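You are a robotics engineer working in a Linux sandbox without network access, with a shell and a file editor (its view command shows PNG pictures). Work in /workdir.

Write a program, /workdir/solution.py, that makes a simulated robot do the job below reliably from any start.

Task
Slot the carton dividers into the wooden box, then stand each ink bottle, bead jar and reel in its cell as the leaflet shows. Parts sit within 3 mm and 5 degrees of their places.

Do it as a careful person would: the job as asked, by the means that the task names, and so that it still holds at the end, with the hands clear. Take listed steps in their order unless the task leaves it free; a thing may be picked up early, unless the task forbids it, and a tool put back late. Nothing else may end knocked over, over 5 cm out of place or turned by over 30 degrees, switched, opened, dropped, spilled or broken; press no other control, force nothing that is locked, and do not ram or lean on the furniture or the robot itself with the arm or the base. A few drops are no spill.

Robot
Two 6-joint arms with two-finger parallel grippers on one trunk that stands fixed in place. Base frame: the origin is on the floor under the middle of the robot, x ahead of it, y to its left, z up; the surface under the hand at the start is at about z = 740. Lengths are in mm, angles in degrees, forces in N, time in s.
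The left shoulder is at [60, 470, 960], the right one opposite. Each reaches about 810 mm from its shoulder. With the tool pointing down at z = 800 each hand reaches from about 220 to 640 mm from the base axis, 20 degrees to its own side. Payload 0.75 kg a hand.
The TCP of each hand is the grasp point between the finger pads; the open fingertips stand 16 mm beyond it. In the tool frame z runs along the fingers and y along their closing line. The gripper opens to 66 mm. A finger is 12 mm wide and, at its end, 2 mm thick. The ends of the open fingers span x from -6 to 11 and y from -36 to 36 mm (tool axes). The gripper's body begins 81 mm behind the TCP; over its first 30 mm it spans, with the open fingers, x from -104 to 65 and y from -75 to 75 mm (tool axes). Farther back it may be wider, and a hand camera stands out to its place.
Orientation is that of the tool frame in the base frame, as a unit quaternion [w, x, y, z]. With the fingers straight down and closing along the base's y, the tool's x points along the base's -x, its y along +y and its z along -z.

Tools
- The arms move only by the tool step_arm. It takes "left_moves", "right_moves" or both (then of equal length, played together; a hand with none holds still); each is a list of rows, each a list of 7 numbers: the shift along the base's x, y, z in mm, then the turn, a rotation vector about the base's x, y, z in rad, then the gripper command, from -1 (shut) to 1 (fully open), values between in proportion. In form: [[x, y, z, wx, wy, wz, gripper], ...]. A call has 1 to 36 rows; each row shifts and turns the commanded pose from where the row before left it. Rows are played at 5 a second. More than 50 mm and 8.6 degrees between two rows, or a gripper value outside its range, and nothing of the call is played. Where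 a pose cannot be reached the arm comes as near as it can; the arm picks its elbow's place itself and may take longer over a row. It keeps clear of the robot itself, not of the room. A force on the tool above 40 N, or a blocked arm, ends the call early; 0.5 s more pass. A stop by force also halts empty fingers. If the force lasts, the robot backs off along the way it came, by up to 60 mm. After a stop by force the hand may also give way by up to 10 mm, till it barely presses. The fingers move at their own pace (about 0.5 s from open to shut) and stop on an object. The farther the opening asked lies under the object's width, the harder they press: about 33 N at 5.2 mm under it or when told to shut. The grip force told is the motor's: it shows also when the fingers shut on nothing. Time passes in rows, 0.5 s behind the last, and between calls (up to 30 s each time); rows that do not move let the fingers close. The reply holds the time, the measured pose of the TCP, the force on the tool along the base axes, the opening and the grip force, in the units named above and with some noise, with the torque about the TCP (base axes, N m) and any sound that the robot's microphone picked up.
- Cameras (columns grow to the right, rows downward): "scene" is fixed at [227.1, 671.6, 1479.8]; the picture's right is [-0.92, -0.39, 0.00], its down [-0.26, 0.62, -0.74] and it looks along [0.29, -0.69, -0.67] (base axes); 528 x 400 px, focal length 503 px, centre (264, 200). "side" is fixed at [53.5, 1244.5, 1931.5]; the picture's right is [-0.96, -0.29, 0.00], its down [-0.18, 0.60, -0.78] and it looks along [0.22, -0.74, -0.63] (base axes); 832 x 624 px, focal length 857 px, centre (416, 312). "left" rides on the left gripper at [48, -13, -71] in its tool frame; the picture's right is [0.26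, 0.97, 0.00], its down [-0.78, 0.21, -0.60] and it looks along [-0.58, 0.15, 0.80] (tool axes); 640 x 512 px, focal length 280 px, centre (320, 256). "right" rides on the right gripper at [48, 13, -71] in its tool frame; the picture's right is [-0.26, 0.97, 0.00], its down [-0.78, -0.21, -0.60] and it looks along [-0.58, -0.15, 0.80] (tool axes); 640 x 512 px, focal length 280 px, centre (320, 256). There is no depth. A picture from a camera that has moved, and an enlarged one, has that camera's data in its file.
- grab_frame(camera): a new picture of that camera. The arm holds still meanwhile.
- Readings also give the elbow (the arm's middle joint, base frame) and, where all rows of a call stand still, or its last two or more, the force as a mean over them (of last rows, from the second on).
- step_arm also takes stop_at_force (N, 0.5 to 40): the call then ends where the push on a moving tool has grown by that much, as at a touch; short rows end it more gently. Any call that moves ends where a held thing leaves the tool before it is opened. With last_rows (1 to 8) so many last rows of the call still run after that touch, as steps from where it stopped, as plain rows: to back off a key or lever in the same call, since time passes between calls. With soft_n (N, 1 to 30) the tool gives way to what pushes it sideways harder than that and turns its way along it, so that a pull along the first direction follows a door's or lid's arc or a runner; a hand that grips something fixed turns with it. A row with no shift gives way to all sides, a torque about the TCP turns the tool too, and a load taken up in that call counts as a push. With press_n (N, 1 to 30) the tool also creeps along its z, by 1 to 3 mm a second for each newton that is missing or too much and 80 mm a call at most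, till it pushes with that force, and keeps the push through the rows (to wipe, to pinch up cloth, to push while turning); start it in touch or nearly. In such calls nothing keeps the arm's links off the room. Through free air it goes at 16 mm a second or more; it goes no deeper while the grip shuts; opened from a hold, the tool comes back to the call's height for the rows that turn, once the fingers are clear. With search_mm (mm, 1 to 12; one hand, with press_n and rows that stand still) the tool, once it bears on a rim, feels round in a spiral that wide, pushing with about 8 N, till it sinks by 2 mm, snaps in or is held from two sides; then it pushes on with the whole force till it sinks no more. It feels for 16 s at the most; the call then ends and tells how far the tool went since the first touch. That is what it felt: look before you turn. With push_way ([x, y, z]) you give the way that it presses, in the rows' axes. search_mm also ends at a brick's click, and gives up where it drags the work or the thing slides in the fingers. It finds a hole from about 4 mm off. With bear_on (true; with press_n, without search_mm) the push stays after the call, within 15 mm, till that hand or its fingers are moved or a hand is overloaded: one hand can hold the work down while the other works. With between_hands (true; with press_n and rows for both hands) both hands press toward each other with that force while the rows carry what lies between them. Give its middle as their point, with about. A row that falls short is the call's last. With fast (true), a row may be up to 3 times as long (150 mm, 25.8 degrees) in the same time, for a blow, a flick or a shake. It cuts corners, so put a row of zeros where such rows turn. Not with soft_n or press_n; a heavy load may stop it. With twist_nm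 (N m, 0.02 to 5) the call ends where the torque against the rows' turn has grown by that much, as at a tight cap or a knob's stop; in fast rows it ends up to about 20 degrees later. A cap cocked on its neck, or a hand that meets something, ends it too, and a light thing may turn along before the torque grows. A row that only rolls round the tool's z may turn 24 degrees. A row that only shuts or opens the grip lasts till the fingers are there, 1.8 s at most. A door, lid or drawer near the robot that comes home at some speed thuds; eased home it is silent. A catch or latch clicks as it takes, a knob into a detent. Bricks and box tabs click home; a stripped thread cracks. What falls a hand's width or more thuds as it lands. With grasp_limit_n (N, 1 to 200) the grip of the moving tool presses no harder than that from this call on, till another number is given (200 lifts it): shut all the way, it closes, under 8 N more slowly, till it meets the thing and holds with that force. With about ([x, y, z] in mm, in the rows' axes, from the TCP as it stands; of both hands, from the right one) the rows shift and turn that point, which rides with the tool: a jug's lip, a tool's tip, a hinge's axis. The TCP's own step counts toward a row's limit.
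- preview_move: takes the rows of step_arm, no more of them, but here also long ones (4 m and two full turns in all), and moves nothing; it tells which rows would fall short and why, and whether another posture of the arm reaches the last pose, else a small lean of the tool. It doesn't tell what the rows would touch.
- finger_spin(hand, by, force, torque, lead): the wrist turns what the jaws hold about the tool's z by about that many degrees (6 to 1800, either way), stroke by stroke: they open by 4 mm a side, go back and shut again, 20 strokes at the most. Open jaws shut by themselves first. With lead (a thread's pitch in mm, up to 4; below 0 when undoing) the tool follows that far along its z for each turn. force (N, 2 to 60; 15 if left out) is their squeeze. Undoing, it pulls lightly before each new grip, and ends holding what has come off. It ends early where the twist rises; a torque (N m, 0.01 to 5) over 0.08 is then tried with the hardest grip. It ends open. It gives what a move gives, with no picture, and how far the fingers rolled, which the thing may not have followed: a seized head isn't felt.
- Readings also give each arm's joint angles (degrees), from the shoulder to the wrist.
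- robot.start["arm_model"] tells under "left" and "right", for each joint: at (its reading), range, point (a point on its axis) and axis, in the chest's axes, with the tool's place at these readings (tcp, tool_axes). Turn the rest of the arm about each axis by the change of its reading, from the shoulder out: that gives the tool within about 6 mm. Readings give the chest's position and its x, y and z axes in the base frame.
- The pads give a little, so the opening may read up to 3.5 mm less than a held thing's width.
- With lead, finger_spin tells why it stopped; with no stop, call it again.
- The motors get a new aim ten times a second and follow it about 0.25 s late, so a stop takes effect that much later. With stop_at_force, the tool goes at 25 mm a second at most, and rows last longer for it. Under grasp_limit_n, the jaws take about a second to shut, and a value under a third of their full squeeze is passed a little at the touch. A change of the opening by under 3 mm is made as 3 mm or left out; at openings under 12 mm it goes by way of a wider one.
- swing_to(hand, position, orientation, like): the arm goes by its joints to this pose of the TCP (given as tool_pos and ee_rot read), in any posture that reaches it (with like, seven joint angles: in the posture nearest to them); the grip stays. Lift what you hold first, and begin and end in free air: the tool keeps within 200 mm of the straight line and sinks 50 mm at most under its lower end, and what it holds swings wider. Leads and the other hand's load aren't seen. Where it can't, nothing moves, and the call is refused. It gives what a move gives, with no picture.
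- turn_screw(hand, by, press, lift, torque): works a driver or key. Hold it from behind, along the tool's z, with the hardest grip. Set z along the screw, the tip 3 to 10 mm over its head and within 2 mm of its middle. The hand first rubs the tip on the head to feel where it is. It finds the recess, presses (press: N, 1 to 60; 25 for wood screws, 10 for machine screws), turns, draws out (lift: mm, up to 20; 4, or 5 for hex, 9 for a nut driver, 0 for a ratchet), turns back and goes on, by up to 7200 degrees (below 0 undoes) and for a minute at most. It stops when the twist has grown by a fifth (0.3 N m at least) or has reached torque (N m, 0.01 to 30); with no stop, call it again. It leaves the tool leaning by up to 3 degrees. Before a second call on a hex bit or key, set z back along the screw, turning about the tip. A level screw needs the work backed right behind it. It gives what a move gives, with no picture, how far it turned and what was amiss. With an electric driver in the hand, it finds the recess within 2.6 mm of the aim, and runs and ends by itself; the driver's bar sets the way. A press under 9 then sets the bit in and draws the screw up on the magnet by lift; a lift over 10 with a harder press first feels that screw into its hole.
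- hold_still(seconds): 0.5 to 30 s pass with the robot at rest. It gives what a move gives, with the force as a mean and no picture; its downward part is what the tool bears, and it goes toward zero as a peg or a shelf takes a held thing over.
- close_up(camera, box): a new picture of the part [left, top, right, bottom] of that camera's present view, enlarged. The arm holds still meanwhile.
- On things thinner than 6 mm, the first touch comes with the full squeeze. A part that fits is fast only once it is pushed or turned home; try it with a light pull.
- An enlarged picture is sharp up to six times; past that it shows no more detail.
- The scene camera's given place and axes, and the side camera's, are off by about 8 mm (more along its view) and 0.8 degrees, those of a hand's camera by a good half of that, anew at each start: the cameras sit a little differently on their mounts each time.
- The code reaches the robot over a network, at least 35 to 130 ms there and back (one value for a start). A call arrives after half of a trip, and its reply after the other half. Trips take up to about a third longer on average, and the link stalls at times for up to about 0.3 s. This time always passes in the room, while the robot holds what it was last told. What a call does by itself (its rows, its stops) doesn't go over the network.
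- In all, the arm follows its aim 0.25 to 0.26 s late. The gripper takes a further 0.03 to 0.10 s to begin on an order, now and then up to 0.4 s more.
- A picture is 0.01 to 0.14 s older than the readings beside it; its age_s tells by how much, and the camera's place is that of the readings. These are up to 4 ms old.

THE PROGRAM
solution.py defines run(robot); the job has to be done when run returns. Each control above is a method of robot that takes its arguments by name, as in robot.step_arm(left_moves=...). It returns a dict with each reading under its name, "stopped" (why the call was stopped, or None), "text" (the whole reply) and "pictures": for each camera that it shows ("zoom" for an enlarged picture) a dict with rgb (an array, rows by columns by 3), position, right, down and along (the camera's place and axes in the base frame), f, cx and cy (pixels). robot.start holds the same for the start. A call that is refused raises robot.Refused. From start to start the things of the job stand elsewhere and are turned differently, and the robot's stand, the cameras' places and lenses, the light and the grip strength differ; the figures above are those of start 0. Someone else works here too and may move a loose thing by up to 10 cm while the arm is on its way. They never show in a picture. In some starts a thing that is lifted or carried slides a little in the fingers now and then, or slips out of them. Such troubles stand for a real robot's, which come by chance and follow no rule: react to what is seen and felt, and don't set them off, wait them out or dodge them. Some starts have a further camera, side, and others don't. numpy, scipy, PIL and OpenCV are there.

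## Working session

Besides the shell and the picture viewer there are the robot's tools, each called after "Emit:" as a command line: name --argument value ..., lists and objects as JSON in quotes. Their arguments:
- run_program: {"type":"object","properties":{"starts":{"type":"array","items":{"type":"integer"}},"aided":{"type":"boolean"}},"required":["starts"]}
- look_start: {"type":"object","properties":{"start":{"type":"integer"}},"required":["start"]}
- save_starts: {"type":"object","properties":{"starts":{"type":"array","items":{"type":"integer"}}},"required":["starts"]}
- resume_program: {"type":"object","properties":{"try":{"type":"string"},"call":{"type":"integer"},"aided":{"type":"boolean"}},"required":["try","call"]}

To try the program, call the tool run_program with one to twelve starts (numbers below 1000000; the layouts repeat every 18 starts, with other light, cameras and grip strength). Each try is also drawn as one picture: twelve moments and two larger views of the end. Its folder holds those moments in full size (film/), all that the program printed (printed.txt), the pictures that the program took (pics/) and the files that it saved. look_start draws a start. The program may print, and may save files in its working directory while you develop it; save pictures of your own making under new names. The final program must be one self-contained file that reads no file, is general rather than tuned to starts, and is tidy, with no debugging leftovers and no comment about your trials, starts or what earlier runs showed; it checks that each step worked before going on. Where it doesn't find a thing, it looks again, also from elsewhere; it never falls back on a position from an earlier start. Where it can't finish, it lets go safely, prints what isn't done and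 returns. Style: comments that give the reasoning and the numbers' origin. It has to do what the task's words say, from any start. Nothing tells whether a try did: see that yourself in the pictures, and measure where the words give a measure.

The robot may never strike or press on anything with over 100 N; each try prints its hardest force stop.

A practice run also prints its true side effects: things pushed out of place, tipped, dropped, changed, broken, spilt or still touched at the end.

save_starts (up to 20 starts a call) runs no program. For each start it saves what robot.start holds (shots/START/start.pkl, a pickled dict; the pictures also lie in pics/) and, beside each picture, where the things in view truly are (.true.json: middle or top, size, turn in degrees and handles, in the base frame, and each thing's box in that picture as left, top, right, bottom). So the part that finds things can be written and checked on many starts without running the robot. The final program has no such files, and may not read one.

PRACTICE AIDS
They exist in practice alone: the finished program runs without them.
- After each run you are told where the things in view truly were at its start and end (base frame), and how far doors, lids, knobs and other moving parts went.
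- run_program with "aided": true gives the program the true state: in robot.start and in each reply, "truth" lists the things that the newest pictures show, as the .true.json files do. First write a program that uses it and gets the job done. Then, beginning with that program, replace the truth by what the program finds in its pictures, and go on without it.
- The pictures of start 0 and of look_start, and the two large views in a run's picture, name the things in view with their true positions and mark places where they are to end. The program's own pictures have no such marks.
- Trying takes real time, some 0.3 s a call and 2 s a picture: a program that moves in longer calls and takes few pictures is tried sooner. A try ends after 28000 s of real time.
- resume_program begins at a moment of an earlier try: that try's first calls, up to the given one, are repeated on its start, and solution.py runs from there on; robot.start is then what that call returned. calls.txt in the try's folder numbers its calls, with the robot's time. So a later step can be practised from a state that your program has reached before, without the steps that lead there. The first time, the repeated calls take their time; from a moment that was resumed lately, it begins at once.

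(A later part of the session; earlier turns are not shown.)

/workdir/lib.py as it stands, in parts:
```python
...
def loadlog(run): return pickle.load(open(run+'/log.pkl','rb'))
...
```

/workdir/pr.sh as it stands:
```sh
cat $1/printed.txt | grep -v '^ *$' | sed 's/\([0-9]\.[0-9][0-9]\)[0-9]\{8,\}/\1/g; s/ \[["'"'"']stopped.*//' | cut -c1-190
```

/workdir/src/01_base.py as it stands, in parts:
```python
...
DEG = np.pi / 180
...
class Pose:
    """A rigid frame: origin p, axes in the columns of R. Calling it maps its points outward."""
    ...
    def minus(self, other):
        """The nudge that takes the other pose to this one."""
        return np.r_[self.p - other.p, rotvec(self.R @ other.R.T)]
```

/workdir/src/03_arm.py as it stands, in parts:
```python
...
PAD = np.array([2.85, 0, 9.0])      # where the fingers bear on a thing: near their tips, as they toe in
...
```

```bash
cd /workdir; cat src/02_view* src/05_find*
```

```text
# ---------------------------------------------------------------- pictures

def blur(image, sigma):
    return cv2.GaussianBlur(image, (0, 0), sigma)


def sample(image, uv):
    """The image's values at any array of pixel places."""
    flat = np.clip(uv, -1e4, 1e4).astype(np.float32).reshape(-1, 2)
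    padded = np.zeros(((len(flat) // 1024 + 1) * 1024, 2), np.float32)
    padded[:len(flat)] = flat
    out = cv2.remap(image, padded.reshape(-1, 1024, 2), None, cv2.INTER_LINEAR, borderMode=cv2.BORDER_REPLICATE)
    return out.reshape((-1,) + image.shape[2:])[:len(flat)].reshape(uv.shape[:-1] + image.shape[2:])


class View:
    """A picture and its camera. Colours are kept as logarithms: light and colour cast then only add."""

    def __init__(self, picture):
        u, _, vt = np.linalg.svd(np.stack([picture[k] for k in ("right", "down", "along")], 1))
        self.told = Pose(picture["position"], u @ vt)
        self.pose = self.told
        self.f = float(picture["f"])
        self.centre = np.array([picture["cx"], picture["cy"]]) - 0.5
        self.rgb = np.asarray(picture["rgb"])
        self.log = np.log(self.rgb.astype(np.float32) + 8)      # the 8 calms the grain in the dark
        self.smooth = blur(self.log, 0.8)
        self.hidden = np.zeros(self.rgb.shape[:2], np.uint8)    # what the hand's own fingers cover
        self.light = np.zeros(3)
        self.located = False

    def px(self, points):
        p = self.pose.local(points)
        return p[..., :2] / np.maximum(p[..., 2:], 1e-2) * self.f + self.centre

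    def ray(self, uv):
        return unit(np.concatenate([(uv - self.centre) / self.f, np.ones_like(uv[..., :1])], -1) @ self.pose.R.T)

    def at_height(self, uv, z):
        d = self.ray(np.asarray(uv, float))
        return self.pose.p + d * (z - self.pose.p[2]) / np.minimum(d[..., 2:], -1e-3)

    def inside(self, uv, margin=3):
        size = np.array(self.hidden.shape[::-1])
        return np.all((uv > margin) & (uv < size - 1 - margin), axis=-1)

    def shows(self, uv):
        return self.inside(uv) & (sample(self.hidden, uv) == 0)

    def paint(self, mask, points):
        """Fill in what the hull of these points covers in the picture."""
        points = points[self.pose.local(points)[:, 2] > 5]
        if len(points) > 2:
            cv2.fillConvexPoly(mask, cv2.convexHull(np.round(self.px(points)).astype(np.int32)), 255)
        return mask


def corners(low, high):
    return np.array(list(itertools.product(*zip(low, high))), float)


def along_lines(lines, step):
    """Points about a step apart on straight pieces (a, b), and the direction at each."""
    points, ways = [], []
    for a, b in lines:
        a, b = np.array(a, float), np.array(b, float)
        n = max(1, round(norm(b - a) / step))
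        points.append(a + np.outer((np.arange(n) + 0.5) / n, b - a))
        ways.append(np.tile(unit(b - a), (n, 1)))
    return np.concatenate(points), np.concatenate(ways)


def image_normals(view, points, ways):
    uv = view.px(points)
    tangent = unit(view.px(points + 0.1 * ways) - uv)
    return uv, np.stack([tangent[..., 1], -tangent[..., 0]], -1)


def edge_offsets(view, uv, normal, reach):
    """How many pixels along each normal the best colour step lies, and how strong it is."""
    offsets = np.arange(-reach - 1.5, reach + 1.6, 0.5)
    beside = np.stack([-normal[:, 1], normal[:, 0]], -1)[:, None, None] * np.array([-1.5, 0, 1.5])[:, None]
    places = uv[:, None, None] + offsets[:, None, None] * normal[:, None, None] + beside
    line = np.exp(sample(view.log, places)).mean(2)
    # Dividing by the wider surroundings' level counts dark and bright edges alike without shifting them.
    step = norm((line[:, 4:] + line[:, 3:-1] - line[:, 1:-3] - line[:, :-4]) / (2 * line.mean(1, keepdims=True) + 20))
    offsets = offsets[2:-2]
    peak = (step[:, 1:-1] >= step[:, :-2]) & (step[:, 1:-1] >= step[:, 2:])
    merit = peak * np.sqrt(step[:, 1:-1]) * np.exp(-0.7 * (offsets[1:-1] / reach) ** 2)
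    i, rows = merit.argmax(1) + 1, np.arange(len(uv))
    a, b, c = step[rows, i - 1], step[rows, i], step[rows, i + 1]
    fine = np.clip(0.25 * (a - c) / np.minimum(a - 2 * b + c, -1e-9), -0.3, 0.3)
    return offsets[i] + fine, b * (merit.max(1) > 0)


class Fit:
    """Result of fit_edges: the numbers, their spread, and how many outline points lie on an edge."""

    def __init__(self, x, info, hits, shown):
        self.x, self.info, self.hits, self.shown = x, info, hits, shown
        self.spread = np.sqrt(np.diag(np.linalg.inv(info)))
        self.share = hits / max(shown, 1)


def fit_edges(outline, spread, views, reaches=(6, 3, 2), in_sight=None):
    """Find the numbers x (expected: zero, give or take spread) that lay an outline on the pictures' edges.

    outline(x, view) gives points, their directions, and which of them face the camera;
    in_sight(view, points) tells which points no other thing hides.
    """
    spread = np.asarray(spread, float)
    x, eye = np.zeros(len(spread)), np.eye(len(spread))
    fit = Fit(x, np.diag(spread ** -2), 0, 0)
    unblocked = [in_sight(view, outline(x, view)[0]) if in_sight else True for view in views]
    for reach in reaches:
        slopes, misses, weights = [], [], []
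        for view, free in zip(views, unblocked):
            points, ways, facing = outline(x, view)
            uv, normal = image_normals(view, points, ways)
            use = facing & free & view.shows(uv)
            if use.sum() < 3:
                continue
            uv, normal = uv[use], normal[use]
            miss, strength = edge_offsets(view, uv, normal, reach)
            moved = [view.px(outline(x + 0.01 * spread * e, view)[0][use]) for e in eye]
            slopes.append(np.stack([((m - uv) * normal).sum(1) / 0.01 for m in moved], 1))
            misses.append(miss)
            weights.append(np.clip((strength - 0.04) / 0.08, 0, 1))     # grain alone makes steps of 0.04
        if not slopes:
            return fit
        J, miss, weight = np.concatenate(slopes), np.concatenate(misses), np.concatenate(weights)
        d = np.zeros(len(x))
        for scale in np.geomspace(reach, max(0.7, reach / 4), 7):
            w = weight / (1 + ((J @ d - miss) / scale) ** 2) ** 2
            H = (J.T * w) @ J + eye
            d = np.linalg.solve(H, (J.T * w) @ miss - x / spread)
        x = x + d * spread
        hits = (weight * (np.abs(J @ d - miss) < 1.0)).sum()
        fit = Fit(x, H / np.outer(spread, spread), hits, len(miss))
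    return fit


# ---------------------------------------------------------------- the mat

MAT_COLOUR = np.log(np.array([145.0, 110.0, 85.0]) + 8)     # the light that all colours here refer to

# The grid in pieces of one pitch: their middles from the mat's middle, and the direction across each.
_pieces = np.array([(x, y + 10, 0, 1, 0, 0) for x in range(-120, 121, 20) for y in range(-360, 360, 20)]
                   + [(x + 10, y, 0, 0, 1, 0) for x in range(-140, 140, 20) for y in range(-360, 361, 20)], float)
GRID_AT, GRID_ACROSS = _pieces[:, :3], _pieces[:, 3:]


def mat_coloured(log):
    red, yellow = log[..., 0] - log[..., 1], log[..., 1] - log[..., 2]
    return (red > 0.16) & (red < 0.48) & (yellow > 0.06) & (yellow < 0.45)


def find_mat(view):
    """The mat's pose, to 2 cm or so, from a fixed camera: the rectangle that is brown within, not around."""
    cell = 5.0
    xs, ys = np.arange(100, 1000, cell), np.arange(-800, 800, cell)
    uv = view.px(np.stack([*np.meshgrid(xs, ys, indexing="ij"), np.full((len(xs), len(ys)), MAT_Z)], -1))
    log = sample(blur(view.log, 1), uv)
    level = log.mean(-1)
    pale = (log[..., 0] - log[..., 2] < 0.3) & (level > np.median(level[view.inside(uv)]))
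    vote = ((mat_coloured(log) * 1.0 - pale) * view.inside(uv)).astype(np.float32)
    best = []
    for yaw in np.arange(-30, 31, 1.5) * DEG:
        around = np.stack([*np.meshgrid(np.arange(-70, 71), np.arange(-90, 91), indexing="ij")], -1) * cell
        out = (np.abs(around @ rot_z(yaw)[:2, :2]) - MAT_HALF).max(-1)
        kernel = ((out < 0) * 2.0 - (out < 40)) * (out > -60)
        score = cv2.filter2D(vote, -1, kernel.astype(np.float32), borderType=cv2.BORDER_CONSTANT)
        i, j = np.unravel_index(score.argmax(), score.shape)
        best.append((score[i, j] / np.abs(kernel).sum(), xs[i], ys[j], yaw))
    score, x, y, yaw = max(best)
    return Pose([x, y, MAT_Z], rot_z(yaw)), score


class GridFit:
    """Moves a view's camera until the mat's grid lies on the pale lines in the picture."""

    def __init__(self, view, mat, cover):
        self.view, self.mat = view, mat
        self.at, self.across = mat(GRID_AT), GRID_ACROSS @ mat.R.T
        smooth, grey = blur(view.log, 1.5), view.log.mean(2)
        level = smooth.mean(2)
        slope = np.hypot(cv2.Sobel(level, cv2.CV_32F, 1, 0), cv2.Sobel(level, cv2.CV_32F, 0, 1)) / 8
        bare = mat_coloured(smooth) & (slope < 0.035) & (cover == 0)    # real edges are steeper than the lines
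        self.bare = cv2.erode(bare.astype(np.uint8), np.ones((5, 5))).astype(np.float32)
        self.ridge = np.clip(blur(grey, 0.8) - blur(grey, 2.5), -0.12, 0.12) * self.bare
        self.smooth = smooth

    def profiles(self, half, step):
        """For each piece in sight: its brightness from side to side, and how a camera nudge shifts it."""
        view, along = self.view, np.cross(Z, self.across)
        uv, normal = image_normals(view, self.at, along)
        scale = np.abs(((view.px(self.at + self.across) - uv) * normal).sum(1))     # pixels per mm
        use = np.flatnonzero(view.inside(uv, 5) & (scale > 0.45) & (sample(self.bare, uv) > 0.5))
        offsets = np.arange(-half, half + 1e-6, step)
        places = view.px(self.at[use, None, None] + offsets[:, None, None] * self.across[use, None, None]
                         + np.linspace(-9, 9, 19)[:, None] * along[use, None, None])
        sight, n = self.at[use] - view.pose.p, self.across[use].copy()
        n[:, 2] = -(sight * n).sum(1) / sight[:, 2]
        return use, offsets, sample(self.ridge, places).mean(2), np.c_[n, np.cross(sight, n)], scale[use]

    def search(self, mm, rad):
        """Try many heights and turns; under the right ones all lines are off by the same part of a pitch."""
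        rng = np.random.default_rng(0)
        for shrink in (1, 0.35):
            use, offsets, profile, J, _ = self.profiles(GRID / 2, 0.25)
            phase = np.clip(profile.max(1), 0, 0.012) ** 2 * np.exp(2j * np.pi * offsets[profile.argmax(1)] / GRID)
            spread = np.array([0, 0, mm, rad, rad, rad]) * shrink
            tries = rng.normal(size=(2000, 6)) * spread
            for jitter in (0.3, 0.12, 0.05, 0.02):
                sums = np.exp(2j * np.pi / GRID * (tries @ J.T)) @ (phase[:, None] * GRID_ACROSS[use, :2])
                order = np.argsort(-np.abs(sums).sum(1))
                best, shift = tries[order[0]].copy(), -np.angle(sums[order[0]]) * GRID / (2 * np.pi)
                tries = np.repeat(tries[order[:15]], 30, 0) + rng.normal(size=(450, 6)) * spread * jitter
            best[:2] = self.mat.R[:2, :2] @ shift
            self.view.pose = self.view.pose.nudged(best)

    def count_lines(self, expected, mm):
        """The grid repeats: shift by whole pitches, so that the bold lines and the mat's rim fit too."""
        use, _, profile, _, scale = self.profiles(1.0, 0.25)
        power = np.log(np.maximum(profile.max(1), 0.002) / np.minimum(scale, 2.0))
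        for axis in (0, 1):
            mine = (GRID_ACROSS[use, axis] > 0) & (profile.max(1) > 0.003)
            if mine.sum() < 5:
                continue
            line, bold = np.round(GRID_AT[use[mine], axis] / GRID), power[mine] - np.median(power[mine])
            way, steps = self.mat.R[:, axis], np.arange(-5, 6)
            off = (self.view.pose.p - expected) @ way
            score = [np.clip(bold[(line + k) % 5 == 0] - 0.3, -0.5, 0.5).sum() * 2 - 0.5 * ((off + k * GRID) / mm) ** 2
                     + self.rim_fits(axis, k * GRID) for k in steps]
            self.view.pose = self.view.pose.shifted(way * GRID * steps[np.argmax(score)])

    def rim_fits(self, axis, shift):
        """At how many places along the mat's two rims it is brown just within and not just outside."""
        along = np.outer(np.arange(-MAT_HALF[1 - axis], MAT_HALF[1 - axis], 10), (Y, X)[axis])
        across = np.outer([1, -1], MAT_HALF[axis] + np.array([-6, 14])) - shift
        uv = self.view.px(self.mat(along + across[:, :, None, None] * (X, Y)[axis]))
        brown = mat_coloured(sample(self.smooth, uv))
        return (self.view.shows(uv).all(1) & brown[:, 0] & ~brown[:, 1]).sum()

    def refine(self):
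        """Least squares on the lines' middles. Gives the information matrix, or None if the fit is poor."""
        start, prior = self.view.pose, np.diag([1 / 5.0] * 3 + [1 / 0.02] * 3) ** 2
        for half in (3.5, 1.5, 1.5):
            use, offsets, profile, J, scale = self.profiles(half, 0.125)
            top = profile.argmax(1)
            clear = (top > 0) & (top < len(offsets) - 1) & (profile.max(1) > 0.004)
            if clear.sum() < 12:
                return None
            crest = np.clip(profile - 0.6 * profile.max(1, keepdims=True), 0, None)[clear]
            A, miss = (J * scale[:, None])[clear], -(crest @ offsets) / crest.sum(1) * scale[clear]
            d = np.zeros(6)
            for px in (3, 1.5, 0.8, 0.5, 0.4, 0.4):
                w = 1 / (1 + ((A @ d - miss) / px) ** 2) ** 2 / 0.25 ** 2
                H = (A.T * w) @ A
                d = np.linalg.solve(H + prior, (A.T * w) @ miss + prior @ start.minus(self.view.pose))
            self.view.pose = self.view.pose.nudged(d)
        good = use[clear][np.abs(A @ d - miss) < 0.5]
        if len(good) < 0.65 * clear.sum() or GRID_ACROSS[good, :2].sum(0).min() < 4:
            return None
        self.view.light = np.median(sample(self.smooth, self.view.px(self.at[good] + 5 * self.across[good])), 0) - MAT_COLOUR
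        return H


def locate_view(view, mat, cover, mm, rad):
    """Correct a view's pose, which is good to about mm and rad. Gives the fit's information, or None."""
    grid, expected = GridFit(view, mat, cover), view.pose
    if mm < 4:
        info = grid.refine()
        if info is not None and norm(view.pose.p - expected.p) < 7:
            return info
        view.pose = expected
    grid.search(mm, rad)
    if grid.refine() is not None:
        grid.count_lines(expected.p, 1.5 * mm)
        info, moved = grid.refine(), view.pose.minus(expected)
        if info is not None and norm(moved[:3]) < 5 * mm and norm(moved[3:]) < 5 * rad:
            return info
    view.pose = expected
    return None


# ---------------------------------------------------------------- finding the things

# Median colours under the light of MAT_COLOUR.
COLOURS = {"red": (130, 32, 23), "yellow": (214, 157, 43), "green": (46, 85, 42), "blue": (43, 56, 108),
           "pink": (212, 145, 164), "teal": (58, 106, 96), "purple": (110, 70, 116), "orange": (175, 92, 37),
           "white": (190, 169, 151), "brown": (95, 57, 38), "grey": (115, 105, 99), "black": (57, 50, 48),
           "long divider": (42, 62, 55), "short divider": (120, 87, 33), "wood": (225, 180, 125), "wall": (160, 58, 48)}
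TOP_LEVELS = {"white": 5.52, "grey": 5.08, "black": 4.22}
SHADES = np.array([[1, 0, 1 / 3], [-1, 1, 1 / 3], [0, -1, 1 / 3]], np.float32)     # to two tints and a level


def colour_match(log, colour, light):
    """From 0 to 1. Shade changes the level much, sheen the saturation, but neither changes the hue."""
    plain = np.log(np.array(COLOURS[colour]) + 8)
    burnt = np.minimum(plain + 0.3, np.log(255 + 8) - light)        # its lit side in an overexposed picture
    seen, gap = (log - np.float32(light)) @ SHADES, np.inf
    for own in np.float32([plain, burnt] if (burnt < plain + 0.25).any() else [plain]) @ SHADES:
        d, strength = seen - own, norm(own[:2])
        hue = unit(own[:2] + 1e-6)
        gap = np.minimum(gap, ((d[..., 0] * hue[0] + d[..., 1] * hue[1]) / (0.04 + 0.27 * strength)) ** 2
                         + ((d[..., 0] * hue[1] - d[..., 1] * hue[0]) / (0.04 + 0.07 * strength)) ** 2
                         + (d[..., 2] / 0.36) ** 2)
    return np.clip(1.4 - gap / 8, 0, 1)


def lying(heading):
    """Axes of an item on its side, with its top toward the heading."""
    return rot_z(heading) @ rot_y(np.pi / 2)


def end_for_end(item):
    return item.pose @ Pose(Z * item.height, rot_x(np.pi))


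def lid_is_at_foot(scene, jar, view):
    """Beads show in a jar up to its plain lid. Tells whether a near picture has them at the supposed top."""
    toward = unit(jar.pose.local(view.pose.p) * [1, 1, 0]) * jar.radius
    band = np.array([rot_z(a * DEG) @ toward + Z * z for a in range(-50, 51, 4) for z in np.arange(3.5, 10, 0.8)])
    speckle, amounts = norm(view.smooth - blur(view.smooth, 3)), []
    for pose in (jar.pose, end_for_end(jar) @ Pose(R=rot_z(-2 * np.arctan2(toward[1], toward[0])))):
        uv = view.px(pose(band))
        use = view.shows(uv) & scene.in_sight(jar)(view, pose(band))
        amounts.append(np.median(sample(speckle, uv[use])) if use.sum() > 40 else np.nan)
    say("  speckle", np.array(amounts) * 10)  #DEV
    return amounts[1] > 1.5 * amounts[0]


def fit_on_ground(scene, thing, pose, views, mm, reaches, rise=1e-3):
    """Refine the pose of a thing that rests on something level. Gives the pose and the fit."""
    centre = Pose(pose(thing.middle), pose.R)

    def placed(x):
        return centre.nudged(np.r_[x[:3], 0, 0, x[3]]) @ Pose(-thing.middle)
    fit = fit_edges(lambda x, view: outline_at(thing, placed(x), view), [mm, mm, rise, mm / thing.size],
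                    views, reaches, scene.in_sight(thing))
    return placed(fit.x), fit


def shade_fits(scene, item, pose, views):
    """White, grey and black differ by level alone. That is told best where the item is lit as the mat is."""
    if item.colour not in TOP_LEVELS:
        return True
    if pose.R[2, 2] > 0.5:
        points = pose(ring(12) * 8 + Z * item.height)
    else:
        points = pose(np.outer(np.linspace(6, item.height - 6, 12), Z)) + Z * (item.radius - 1)
    gaps = np.zeros(len(TOP_LEVELS))
    for view in views:
        uv = view.px(points)
        use = view.shows(uv) & scene.in_sight(item)(view, points)
        if use.sum() > 5:
            expected = np.minimum(np.array(list(TOP_LEVELS.values())) + view.light.mean(), np.log(255))
            gaps += (expected - np.median(sample(view.log, uv[use]).mean(1))) ** 2 * max(unit(view.pose.p - points[0])[2] - 0.2, 0)
    return gaps[list(TOP_LEVELS).index(item.colour)] <= gaps.min()


def rim_score(item, pose, views, mm, shifts=np.zeros((1, 3))):
    """For the pose under each shift: the share of its outline with its colour inside and another outside."""
    total, shown, centre = np.zeros(len(shifts)), 5.0, pose(item.middle)
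    for view in views:
        weight = np.clip(2 - norm(centre - view.pose.p) / 320, 0, 1)
        if weight > 0 and view.inside(view.px(centre), -60):
            points, ways, facing = outline_at(item, pose, view, False)
            points, out = points[facing], unit(np.cross(ways, view.pose.p - points))[facing]
            out *= mm * np.sign(dot(points - centre, out))[:, None]
            within, outside = view.px(np.stack([points - out, points + out])[:, None] + shifts[:, None])
            use, colour = view.shows(within) * view.shows(outside) * weight, sample(view.smooth, within)
            step = np.clip((norm(colour - sample(view.smooth, outside)) - 0.05) / 0.25, 0, 1)
            total, shown = total + dot(use * step, colour_match(colour, item.colour, view.light)), shown + use.sum(1)
    return total / shown


class Finder:
    """Searches located pictures. Colours, laid on a chart of the table, tell where; outlines decide."""

    CELL = 2.5

    def __init__(self, scene, views):
        self.scene, self.views, self.layers = scene, views, {}
        x, y = np.meshgrid(np.arange(-330, 270, self.CELL), np.arange(-540, 540, self.CELL), indexing="ij")
        self.places = scene.mat(np.stack([x, y, 0 * x], -1))
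        self.places[..., 2] = scene.ground(self.places)

    def layer(self, height):
        """For each picture: where the chart's places at that height are in it, and how much it counts there."""
        if height not in self.layers:
            points = self.places + Z * height
            self.layers[height] = [(uv, view.shows(uv) * np.clip(2 - norm(points - view.pose.p) / 320, 0, 1))
                                   for view in self.views for uv in [view.px(points).astype(np.float32)]]
        return self.layers[height]

    def chart(self, height, judge):
        total, weights = np.zeros(self.places.shape[:2], np.float32), 0.1
        for (uv, weight), view in zip(self.layer(height), self.views):
            total[weight > 0] += judge(view, uv[weight > 0]) * weight[weight > 0]
            weights = weights + weight
        return np.float32(total / weights)

    def colour_chart(self, colour, height):
        return self.chart(height, lambda view, uv: colour_match(sample(view.smooth, uv), colour, view.light))

    def best_match(self, patterns, yaws):
        """Lay patterns (chart, points, weight) on their charts: the best score and yaw at each place."""
        best, best_yaw, half = np.full(self.places.shape[:2], -9.0), np.zeros(self.places.shape[:2]), 56
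        for yaw in yaws:
            score = 0
            for chart, points, weight in patterns:
                kernel = np.zeros((2 * half + 1, 2 * half + 1), np.float32)
                np.add.at(kernel, tuple(np.round(points @ rot_z(yaw).T / self.CELL + half).astype(int).T[:2]), weight / len(points))
                score = score + cv2.filter2D(chart, -1, kernel, borderType=cv2.BORDER_CONSTANT)
            best_yaw[score > best] = yaw
            best = np.maximum(best, score)
        return best, best_yaw

    def peaks(self, score, yaw, count, least):
        for _ in range(count):
            at = np.unravel_index(score.argmax(), score.shape)
            if score[at] > least:
                yield Pose(self.places[at], self.scene.mat.R @ rot_z(yaw[at]))
            score = np.where(norm(self.places - self.places[at]) < 20, -9, score)

    def box(self):
        box, (x, y) = self.scene.box, (BOX_OUTER + BOX_INNER) / 2
        front = along_lines([((-x, -y, 0), (-x, y, 0))], 4)[0]
        others = along_lines([((x, -y, 0), (x, y, 0)), ((-x, y, 0), (x, y, 0)), ((-x, -y, 0), (x, -y, 0))], 4)[0]
        paler = self.chart(RIM, lambda view, uv: (sample(view.smooth, uv) - view.light - MAT_COLOUR)[:, 0] > 0.2)
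        wood = self.colour_chart("wood", RIM) * paler
        patterns = [(self.colour_chart("wall", RIM), front, 1.0),
                    (wood, np.r_[others, others * 1.1], np.repeat([2.0, -2.0], len(others)))]
        for pose in self.peaks(*self.best_match(patterns, np.arange(-180, 180, 3) * DEG), 3, 0.5):
            pose, fit = fit_on_ground(self.scene, box, pose, self.views, 3, (4, 3, 2))
            if fit.share > 0.6 and fit.hits > 150:
                self.scene.move_box(pose)
                box.home = pose
                return

    def dividers(self, wanted):
        for name in {d.name for d in wanted}:
            left = [d for d in wanted if d.name == name]
            half = left[0].half
            line = np.outer(np.arange(-half - 14, half + 15, 2), X)
            chart = (self.colour_chart(name, 10) + self.colour_chart(name, 19)) * (self.scene.off_mat(self.places) < 0)
            weight = np.r_[np.where(np.abs(line[:, 0]) < half, 1.5, -1.5), np.full(2 * len(line), -0.4)]
            match = self.best_match([(chart, np.r_[line, line + 9 * Y, line - 9 * Y], weight)], np.arange(-180, 0, 2) * DEG)
            for pose in self.peaks(*match, 20, 0.2):
                if left and self.scene.distance(pose([left[0].middle]))[0] > 3:
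                    # The two edges of its top are easily mistaken for each other, hence several starts.
                    pose = fit_on_ground(self.scene, left[0], pose, self.views, 3, (6, 3))[0]
                    pose, fit = max((fit_on_ground(self.scene, left[0], pose @ Pose(y * Y), self.views, 2, (2, 2))
                                     for y in (-CARD, 0, CARD)), key=lambda found: found[1].hits)
                    if fit.share > 0.6 and fit.hits > 40 and fit.spread[:2].max() < 1:
                        left.pop().pose = pose

    def guesses(self, item, likely, attitudes):
        """The best few poses on the likely cells of the chart, which are taken tile by tile."""
        cells, found = np.argwhere(likely), []
        tiles = cells[:, 0] // 16 * 1000 + cells[:, 1] // 16
        for tile in np.unique(tiles):
            places = self.places[tuple(cells[tiles == tile].T)]
            for R in attitudes:
                rise = item.height / 2 if R[2, 2] > 0.5 else item.radius
                pose = Pose(places.mean(0) + Z * rise - R @ item.middle, R)
                score = rim_score(item, pose, self.views, 2.5, places - places.mean(0))
                found.append((score.max(), pose.shifted(places[score.argmax()] - places.mean(0))))
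        return [pose for score, pose in sorted(found, key=lambda f: -f[0])[:4] if score > 0.3]

    def judged(self, item, pose):
        pose, fit = fit_on_ground(self.scene, item, pose, self.views, 3, (6, 3, 2))
        if self.scene.distance(pose([item.middle]), item)[0] < 12 or not shade_fits(self.scene, item, pose, self.views):
            return 0, pose
        return (fit.hits / (fit.shown + 8) + rim_score(item, pose, self.views, 1.5)[0]) / 2, pose

    def items(self, wanted, enough=0.6):
        steps = {view: blur(norm(view.smooth - blur(view.smooth, 2.5)), 9) for view in self.views}
        near_edges = self.chart(16, lambda view, uv: sample(steps[view], uv) > 0.016)       # even surfaces give 0.01
        for item in sorted(wanted, key=lambda item: item.kind == "reel"):
            # Standing or lying, an item fills a ball 16 mm over the ground.
            chart = blur(self.colour_chart(item.colour, 16), 2.5) * (near_edges > 0.4)
            likely = chart > max(0.3, 0.6 * chart.max())
            likely[likely] = self.scene.distance(self.places[likely] + 16 * Z, item) > 10
            best = (0, None)
            turn = 360 if item.kind == "bottle" else 180
            for attitudes in ([np.eye(3)], [lying(a * DEG) for a in range(0, turn, 15)]):
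                if best[0] < 0.75:
                    best = max([best] + [self.judged(item, pose) for pose in self.guesses(item, likely, attitudes)],
                               key=lambda found: found[0])
                likely[::2] = likely[:, ::2] = False
            item.score = best[0]  #DEV
            if best[0] > enough:
                item.pose = best[1]
                foot, top = self.scene.off_mat(item.pose([0 * Z, item.height * Z]))
                if item.kind != "bottle" and top < foot - 1:
                    item.pose = end_for_end(item)       # the ends look alike from afar; it may have toppled off the mat

    def all_lost(self):
        lost = self.scene.lost()
        if self.scene.box in lost:
            self.box()
        self.dividers([thing for thing in lost if isinstance(thing, Divider)])
        self.items([thing for thing in lost if isinstance(thing, Item)])
```

```bash
cd /workdir; ls runs | tail -12; for s in 54 55 39 40 42 46 49 50; do echo == $s; sh pr.sh runs/014_start$s | grep 'While\|!!\|No way\|errors\|behind'; done | cut -c1-170
```

```text
011_start16
011_start2
012_start0
013_start0
014_start39
014_start40
014_start42
014_start46
014_start49
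014_start50
014_start54
014_start55
== 54
390/284 p120 behind? red bottle 6.66 11.0
390/284 p120 behind? orange jar 6.12 7.79
896/642 p257 errors [0.12 0.1 0.42 0.41 0.56 1.2 2.71 1.01 0.54 1.57 0.83 1.22 0.93 0.26 1.32 0.56 0.92] [-22.41 -0.09 -0.24] [0.0 0.0 -0.34]
941/682 p272 errors [0.27 0.36 0.47 0.44 0.51 1.29 0.53 1.12 0.49 1.63 0.87 1.33 0.91 0.36 1.34 0.65 1.18] [-22.45 -0.09 -0.24] [0.0 0.0 -0.32]
== 55
285/217 p99 behind? red bottle 7.38 7.38
285/217 p99 behind? pink jar 6.71 6.71
285/217 p99 behind? brown reel inf 12.44
322/234 p104 behind? white reel 6.16 9.54
980/699 p267 errors [0.03 0.08 0.35 0.44 0.37 0.59 0.76 1.51 0.51 0.67 0.57 1.24 1.0 1.1 0.21 0.52 0.59] [-18.94 -0.21 -0.21] [0.0 0.0 -0.64]
== 39
While bringing the long divider: the box is not where it was.
431/319 p138 behind? orange jar 6.03 7.92
1072/766 p296 errors [0.05 0.02 0.37 0.36 0.44 0.78 1.22 1.4 1.88 1.1 0.78 0.87 1.19 1.36 0.74 0.94 0.6] [-20.46 2.05 -0.21] [0.0 0.0 0.13]
== 40
890/697 p263 errors [0.4 0.3 0.38 0.46 0.51 0.38 1.58 0.72 2.36 1.81 1.21 1.15 1.0 1.23 0.34 0.63 0.91] [-22.08 2.31 -0.22] [0.0 0.0 0.05]
942/731 p278 errors [0.5 0.79 0.15 0.24 0.16 0.34 1.56 0.59 3.01 1.97 1.05 1.16 0.99 1.08 0.43 0.51 1.12] [-22.23 2.12 -0.23] [0.0 0.0 0.07]
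1034/812 p306 errors [0.44 0.38 0.47 0.55 0.45 0.4 1.65 0.81 2.06 0.94 1.26 1.19 1.04 1.17 0.47 0.6 0.59] [-22.11 2.23 -0.23] [0.0 0.0 0.08]
1101/876 p325 errors [0.46 0.31 0.19 0.49 0.49 0.43 1.75 0.78 1.67 1.07 1.23 1.25 0.99 1.22 0.43 0.63 1.01] [-22.14 2.25 -0.23] [0.0 0.0 0.05]
== 42
359/261 p110 behind? brown reel 7.74 13.42
945/707 p266 errors [0.22 0.44 0.51 0.46 0.37 0.68 1.12 1.13 0.71 1.02 0.69 1.1 0.87 0.82 0.36 1.01 1.78] [-21.13 2.84 -0.26] [0.0 0.0 -0.46]
== 46
304/215 p98 behind? red bottle 7.89 7.89
304/215 p98 behind? teal jar 7.54 10.07
304/215 p98 behind? purple jar 9.93 11.03
No way to move the purple jar just now.
900/626 p240 errors [0.41 0.53 0.61 0.51 0.62 0.3 0.64 1.01 1.8 0.98 0.89 140.98 0.71 1.13 0.64 0.88 0.45] [-23.39 2.5 -0.21] [0.0 0.0 -0.23]
   !! [918.5, 633]
While bringing the purple jar: the left arm was stopped: stopped in row 5 (left hand): the force on the tool passed its limit at 40 N (the readings are from after the sto
While bringing the purple jar: the left hand does not get to its place.
While bringing the purple jar: the left hand does not get to its place.
While bringing the purple jar: the left hand does not get to its place.
   !! [1006.7, 692]
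While bringing the purple jar: the left arm was stopped: stopped in row 1 (left hand): the force on the tool passed its limit at 40 N (the readings are from after the sto
   !! [1028.9, 707]
While bringing the purple jar: the left arm was stopped: stopped in row 1 (left hand): the force on the tool passed its limit at 40 N (the readings are from after the sto
1043/717 p255 errors [0.34 0.33 0.49 0.44 0.51 0.61 0.72 0.98 1.78 1.03 0.93 141.59 0.84 1.1 0.62 0.95 0.39] [-23.35 2.64 -0.21] [0.0 0.0 -0.16]
While bringing the purple jar: the left hand does not get to its place.
While bringing the purple jar: the left hand does not get to its place.
While bringing the purple jar: the left hand does not get to its place.
   !! [1138.7, 779]
While bringing the purple jar: the left arm was stopped: stopped in row 1 (left hand): the force on the tool passed its limit at 40 N (the readings are from after the sto
   !! [1160.1, 792]
While bringing the purple jar: the left arm was stopped: stopped in row 1 (left hand): the force on the tool passed its limit at 40 N (the readings are from after the sto
1260/857 p288 errors [0.12 0.08 0.49 0.29 0.44 0.7 0.76 1.07 1.82 1.06 0.95 1.32 0.82 1.11 0.57 0.92 0.38] [-23.26 2.58 -0.21] [0.0 0.0 -0.16]
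== 49
310/228 p103 behind? teal jar 9.81 12.36
310/228 p103 behind? white reel 7.17 7.1
1102/774 p288 errors [0.21 0.34 0.34 0.15 0.36 1.03 0.54 0.45 1.29 0.5 0.9 1.48 1.57 0.31 0.8 0.88 1.33] [-22.38 1.37 -0.26] [0.0 0.0 0.24]
== 50
287/213 p97 behind? red bottle 6.79 6.79
287/213 p97 behind? teal jar inf 13.38
948/682 p263 errors [0.15 0.19 0.32 0.24 0.23 0.86 1.72 1.11 0.55 0.31 2.0 0.83 1.53 0.14 0.55 0.67 1.23] [-20.66 1.2 -0.19] [0.0 0.0 -0.7]
1006/721 p278 errors [0.17 0.25 0.42 0.33 0.3 0.77 1.69 1.29 0.46 0.38 1.28 0.86 1.49 0.23 0.54 0.73 1.32] [-20.64 1.17 -0.2] [0.0 0.0 -0.69]
```

```bash
cd /workdir; sh pr.sh runs/014_start46 | grep -v 'refit\|hold\|at grasp\|shut\|ends\|down\|seat' | cut -c1-130 | tail -60
```

```text
423/296 p124   placed [1.23 -1.09 0.26]
436/311 p126   placed [0.66 -0.6 0.16]
439/312 p126 red bottle R40f x0 h50>450,-112(7.9)
475/334 p131 red bottle L36f x0 h50>(0.5)
521/363 p142   placed [0.68 -0.1 0.1]
524/364 p142 blue bottle R40 x0 h50>(1.2)
559/393 p153   placed [-1.7 -0.38 0.41]
570/405 p155   placed [1.54 -0.13 0.34]
572/406 p155 teal jar R46 x0 h43>(7.3)
603/434 p166   placed [0.19 -0.75 0.19]
No way to move the purple jar just now.
605/435 p166 pink jar L40f x0 h36>(2.2)
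659/459 p177   placed [0.86 -0.15 0.47]
661/460 p177 orange jar L24f x0 h36>(0.2)
707/491 p190   placed [-0.2 0.26 0.2]
710/492 p190 brown reel R40f x0 h41>(1.7)
746/518 p201   placed [-0.12 -0.32 -0.15]
748/519 p201 grey reel R32f x0 h41>(0.4)
786/546 p212   placed [-0.59 0.69 0.13]
788/547 p212 white reel L40 x0 h48>(2.2)
828/577 p223   placed [-1.99 1.77 -0.15]
835/585 p225   placed [0.26 -0.73 -0.15]
838/586 p225 black reel R24f x0 h41>(0.2)
879/616 p236   placed [-0.24 -0.26 0.21]
900/626 p240 errors [0.41 0.53 0.61 0.51 0.62 0.3 0.64 1.01 1.8 0.98 0.89 140.98 0.71 1.13 0.64 0.88 0.45] [-23.39 2.5 -0.21] [0.0
900/626 p240 purple jar L43 x0 h43>460,237(19.0)
   !! [918.5, 633]
While bringing the purple jar: the left arm was stopped: stopped in row 5 (left hand): the force on the tool passed its limit at 4
919/634 p241 purple jar L46 x0 h43>460,237(19.0)
While bringing the purple jar: the left hand does not get to its place.
942/650 p243 purple jar L46 x0 h43>460,237(18.7)
While bringing the purple jar: the left hand does not get to its place.
965/666 p245 purple jar L46 x0 h43>460,237(18.9)
While bringing the purple jar: the left hand does not get to its place.
990/682 p247 purple jar L46 x0 h43>460,237(18.9)
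   !! [1006.7, 692]
While bringing the purple jar: the left arm was stopped: stopped in row 1 (left hand): the force on the tool passed its limit at 4
1009/694 p249 purple jar L46 x0 h43>460,237(18.9)
   !! [1028.9, 707]
While bringing the purple jar: the left arm was stopped: stopped in row 1 (left hand): the force on the tool passed its limit at 4
1043/717 p255 errors [0.34 0.33 0.49 0.44 0.51 0.61 0.72 0.98 1.78 1.03 0.93 141.59 0.84 1.1 0.62 0.95 0.39] [-23.35 2.64 -0.21] [
1043/717 p255 purple jar L46 x0 h43>460,237(18.9)
While bringing the purple jar: the left hand does not get to its place.
1070/733 p257 purple jar L46 x0 h43>460,237(18.6)
While bringing the purple jar: the left hand does not get to its place.
1093/749 p259 purple jar L46 x0 h43>460,237(18.8)
While bringing the purple jar: the left hand does not get to its place.
1118/767 p261 purple jar L46 x0 h43>460,237(18.6)
   !! [1138.7, 779]
While bringing the purple jar: the left arm was stopped: stopped in row 1 (left hand): the force on the tool passed its limit at 4
1141/781 p263 purple jar L46 x0 h43>460,237(18.8)
   !! [1160.1, 792]
While bringing the purple jar: the left arm was stopped: stopped in row 1 (left hand): the force on the tool passed its limit at 4
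1162/794 p265 purple jar L46 x0 h43>460,237(18.6)
1193/811 p268 purple jar L46 x-3 h44>(3.4)
1199/816 p271 purple jar L46 x0 h44>460,237(9.6)
1217/824 p274 purple jar L8 x0 h36>(3.3)
1247/848 p284   placed [-0.43 0.83 0.34]
1260/857 p288 errors [0.12 0.08 0.49 0.29 0.44 0.7 0.76 1.07 1.82 1.06 0.95 1.32 0.82 1.11 0.57 0.92 0.38] [-23.26 2.58 -0.21] [0.
All parts are in place.
```

```bash
cd /workdir; ls runs/011_start0 runs/011_start0/film runs/014_start46 | head -60; for s in 0 1; do sh pr.sh runs/011_start$s | grep errors | tail -1| cut -c1-200; done
```

```text
runs/011_start0:
calls.txt
film
film.png
log.pkl
pics
printed.txt
solution.py

runs/011_start0/film:
00_0s.png
01_104s.png
02_212s.png
03_409s.png
04_782s.png
05_1075s.png
06_1323s.png
07_1803s.png
08_2459s.png
09_3025s.png
10_3537s.png
11_4021s.png

runs/014_start46:
calls.txt
film
film.png
log.pkl
pics
printed.txt
solution.py
1946/1450 p367 errors [0.57 1.05 0.15 0.52 0.31 2.92 0.81 1.05 0.99 inf 176.84 1.39 inf 0.74 92.74 1.38 0.91] [23.74 -7.06 -0.08] [0.0 0.0 -20.34]
2071/1324 p440 errors [0.35 0.38 0.4 0.83 0.28 0.62 0.59 0.62 inf 1.61 0.51 inf 5.07 inf 0.44 inf 0.85] [12.81 -3.78 -0.06] [0.0 0.0 6.0]
```

View /workdir/runs/011_start0/film.png

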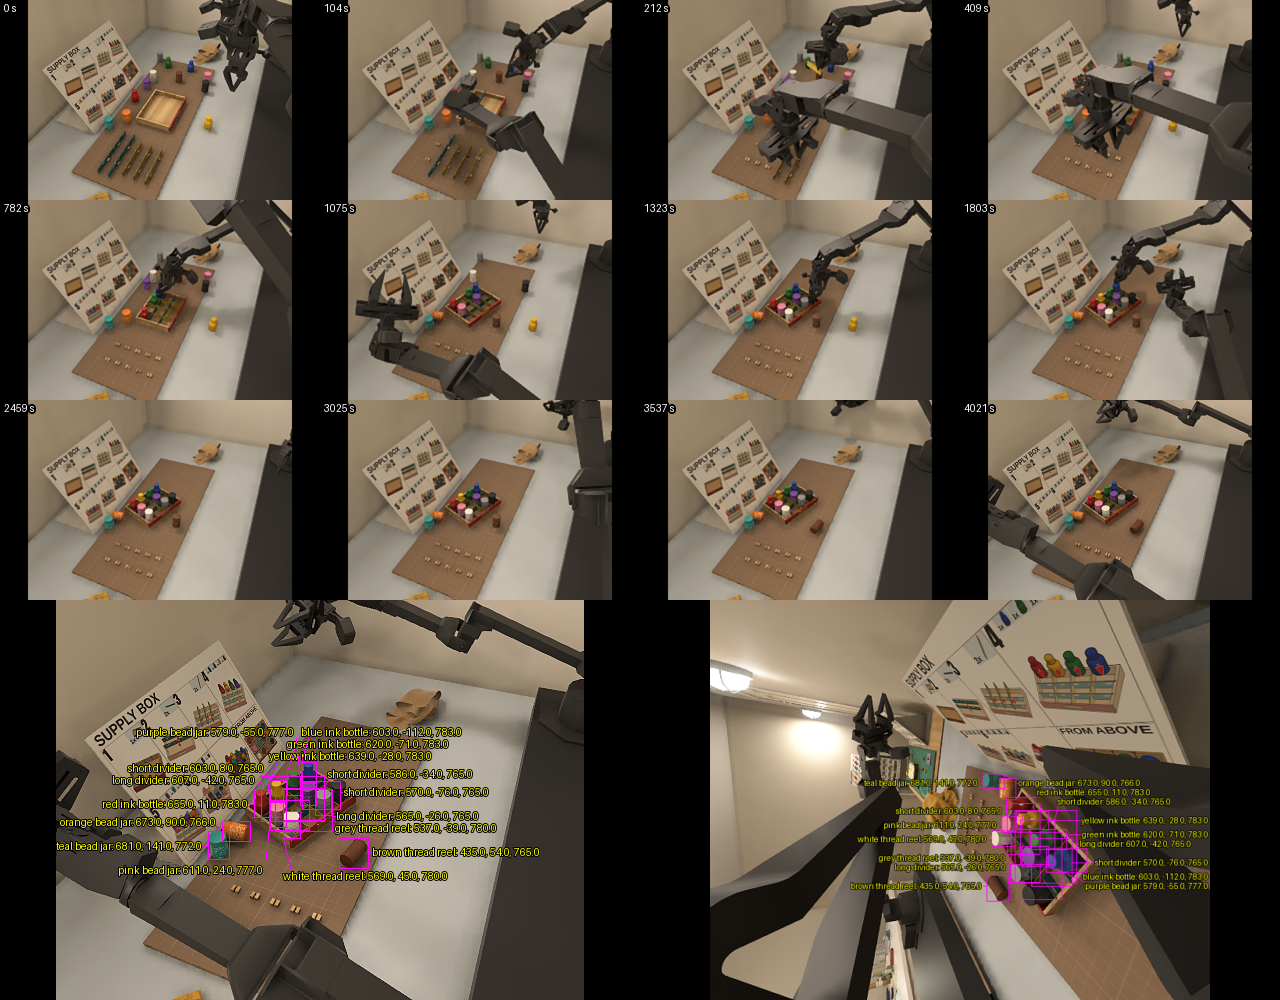

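```bash
cd /workdir; ./py - <<'E'
from lib import *
np.set_printoptions(precision=1,suppress=True,linewidth=220)
for s in (40,42):
    run=f'runs/014_start{s}'; L=loadlog(run); home=None; last=None; print('==',s)
    lastp={}
    for l in L:
        if l['kind']=='view' and l['things'][0] and not l.get('zoom'):
            b=Pose(*l['things'][0]); home=home or b
            d=b.minus(home); d=np.r_[d[:2],d[5]/DEG]
            if last is None or np.abs(d-last).max()>0.5:
                print('%.0f'%l['t'],l['n'],l['hand'][0],l['held'],'box',d,'pad',Pose(l['p'],l['R'])(PAD)-home.p); last=d
E
sh pr.sh runs/014_start40 | sed -n 8,62p | cut -c1-150
```

```text
== 40
79 17 l None box [0. 0. 0.] pad [ 89.  319.8  90.5]
178 50 l long divider box [-0.9  1.1 -0.1] pad [-21.9  65.5  22.4]
256 72 r short divider box [-1.4  0.7 -0.2] pad [-43.6 -43.2  23.3]
314 94 l None box [-1.7  1.6 -0.1] pad [-69.7 262.7  90.1]
340 105 l short divider box [-2.4  2.   0.2] pad [ 0.2 46.7 27.5]
694 197 r pink jar box [-3.4  2.2  0.2] pad [-1.6 69.2 78.1]
702 201 r None box [-2.2  2.4  0.2] pad [-2.4 70.7 45.2]
771 223 r None box [-2.4  1.9  0.1] pad [-47.3  24.6  46. ]
== 42
82 17 l None box [0. 0. 0.] pad [ 70.4 325.2  90.5]
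223 61 r None box [ 0.3  0.6 -0.3] pad [ -81.7 -114.1  176.6]
308 89 l short divider box [-0.5  0.7 -0.6] pad [-0.9  1.5 24.2]
310 91 l short divider box [-0.5  1.2 -0.6] pad [-1.1  1.  24.7]
323 94 l None box [-0.7  2.2 -0.5] pad [-90.5 261.4  89.7]
353 106 l short divider box [-1.7  2.4 -0.4] pad [-2.2 47.6 23.5]
768 217 l None box [-1.4  3.  -0.6] pad [139.4  40.1 110.4]
891 249 r white reel box [-1.5  2.4 -0.6] pad [-46.4  68.7  51.5]
88/51 p18   shut 2.0 1.1 32.8
96/57 p21   refit box True [-0.0 0.0 -0.0] 0.95 313
96/57 p21   hold long divider 1.01 1.01 [0.74 -0.09 0.07] [0.86 0.16 -0.05] opening 1.1
103/63 p24   hold long divider 1.1 1.1 [0.73 -0.18 0.1] [0.8 0.28 -0.06] opening 1.1
106/66 p24   at grasp [-0.82 0.75 -0.24 -0.59 -0.37 -0.13]
108/67 p24   shut 2.0 1.1 32.5
116/71 p24 long divider R41 x-23 h17>(1.4)
121/76 p27   refit box True [0.03 -0.01 -0.01] 0.94 242
121/76 p27   hold long divider 1.03 1.03 [0.09 -0.05 -0.1] [-0.14 0.07 0.11] opening 1.1
121/76 p27   ends [[-4.0 -1.84 101.38] [-4.0 -1.27 101.53]] [-9.5 -5.5 0.7]
124/79 p29   refit box True [-0.02 0.1 -0.02] 0.95 224
124/79 p29   hold long divider 1.05 1.05 [0.18 -0.12 0.04] [-0.23 0.07 0.19] opening 1.1
124/79 p29   ends [[4.83 1.06 35.3] [4.11 2.59 51.43]] [0.3 0.6 1.5]
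129/85 p31   refit box True [-0.12 -0.05 -0.01] 0.81 223
129/85 p31   hold long divider 1.1 1.1 [0.33 -0.12 0.1] [-0.49 0.29 -0.03] opening 1.1
129/85 p31   ends [[0.31 -0.08 11.64] [-0.21 -0.08 25.47]] [-5.4 -2.4 2.4]
131/88 p33   refit box True [-0.25 -0.13 -0.01] 0.83 212
131/88 p33   hold long divider 1.12 1.12 [-0.24 0.1 -0.3] [-0.07 0.15 0.05] opening 1.1
131/88 p33   ends [[-0.45 0.16 13.53] [-0.45 0.12 13.76]] [-9.1 -5.4 2.2]
133/91 p35   refit box True [-0.02 -0.03 -0.0] 0.91 199
133/91 p35   hold long divider 1.06 1.06 [-0.35 0.25 -0.43] [-0.1 0.02 -0.0] opening 1.1
133/91 p35   ends [[-0.41 0.37 1.22] [-0.41 0.65 1.41]] [-8.1 -5.4 2.0]
137/95 p37   refit box True [0.06 -0.04 -0.01] 0.97 378
137/95 p37   seat 0.93 152 [[-91.5 0.22 0.21] [91.5 0.29 0.25]]
137/95 p37 long divider L20f x-64 h17>(1.9)
142/97 p38   refit long divider True [-0.1 0.15 0.02] 0.83 99
146/100 p39   refit long divider True [0.08 -0.09 0.02] 0.87 75
150/105 p39   at grasp [-0.54 0.78 -0.56 0.36 0.4 -0.01]
151/106 p39   shut 2.0 1.1 33.2
164/113 p42   refit box True [-0.07 -0.02 -0.01] 0.93 316
164/113 p42   hold long divider 1.01 1.01 [0.02 -0.02 -0.04] [0.3 0.07 -0.02] opening 1.1
164/113 p42   ends [[4.37 -3.19 109.63] [4.36 -4.5 108.51]] [-7.8 5.3 -0.1]
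167/116 p44   refit box True [0.11 -0.09 -0.01] 0.97 319
167/116 p44   hold long divider 1.04 1.04 [0.07 -0.05 -0.09] [0.27 0.13 0.0] opening 1.1
167/116 p44   ends [[-1.99 -0.74 34.42] [-2.65 0.48 49.83]] [0.6 -0.7 2.1]
174/125 p46   refit box True [-0.01 0.05 -0.01] 0.93 305
174/125 p46   hold long divider 1.11 1.11 [0.02 0.06 -0.31] [0.41 0.09 -0.02] opening 1.1
174/125 p46   ends [[0.21 -0.66 12.49] [-0.5 0.77 28.57]] [-6.2 5.0 2.1]
176/128 p48   refit box True [-0.57 1.32 -0.01] 0.94 295
176/128 p48   hold long divider 1.1 1.1 [0.07 0.09 -0.22] [0.47 0.13 0.04] opening 1.1
176/128 p48   ends [[-0.53 -0.56 10.68] [-0.53 -0.65 11.29]] [-7.6 5.8 1.7]
178/131 p50   refit box True [-0.04 -0.01 -0.01] 0.93 293
178/131 p50   hold long divider 1.02 1.02 [0.03 0.07 -0.12] [0.11 0.19 0.01] opening 1.1
178/131 p50   ends [[-0.52 -0.51 -0.0] [-0.52 -0.06 0.36]] [-7.3 5.9 2.7]
179/134 p52   refit box True [-0.03 0.03 -0.01] 0.93 293
179/134 p52   hold long divider 1.04 1.04 [-0.04 0.1 0.07] [0.12 0.23 0.0] opening 1.1
179/134 p52   ends [[-0.22 -0.2 -0.01] [-0.22 -0.05 0.2]] [-6.3 4.6 3.0]
183/138 p54   refit box True [0.02 -0.07 -0.01] 0.97 416
183/138 p54   seat 0.87 127 [[-91.5 -0.08 0.03] [91.5 -0.0 0.29]]
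183/138 p54 short divider L30f x0 h17>450,13(5.5)
191/140 p55   refit short divider True [0.11 -0.14 0.0] 0.64 122
196/143 p56   refit short divider True [-0.02 0.06 0.05] 0.94 113
199/147 p56   at grasp [0.47 -0.33 0.93 -0.17 -0.3 0.16]
201/148 p56   shut 2.0 1.1 32.9
213/153 p58   refit box True [0.08 0.16 0.0] 0.95 317
```

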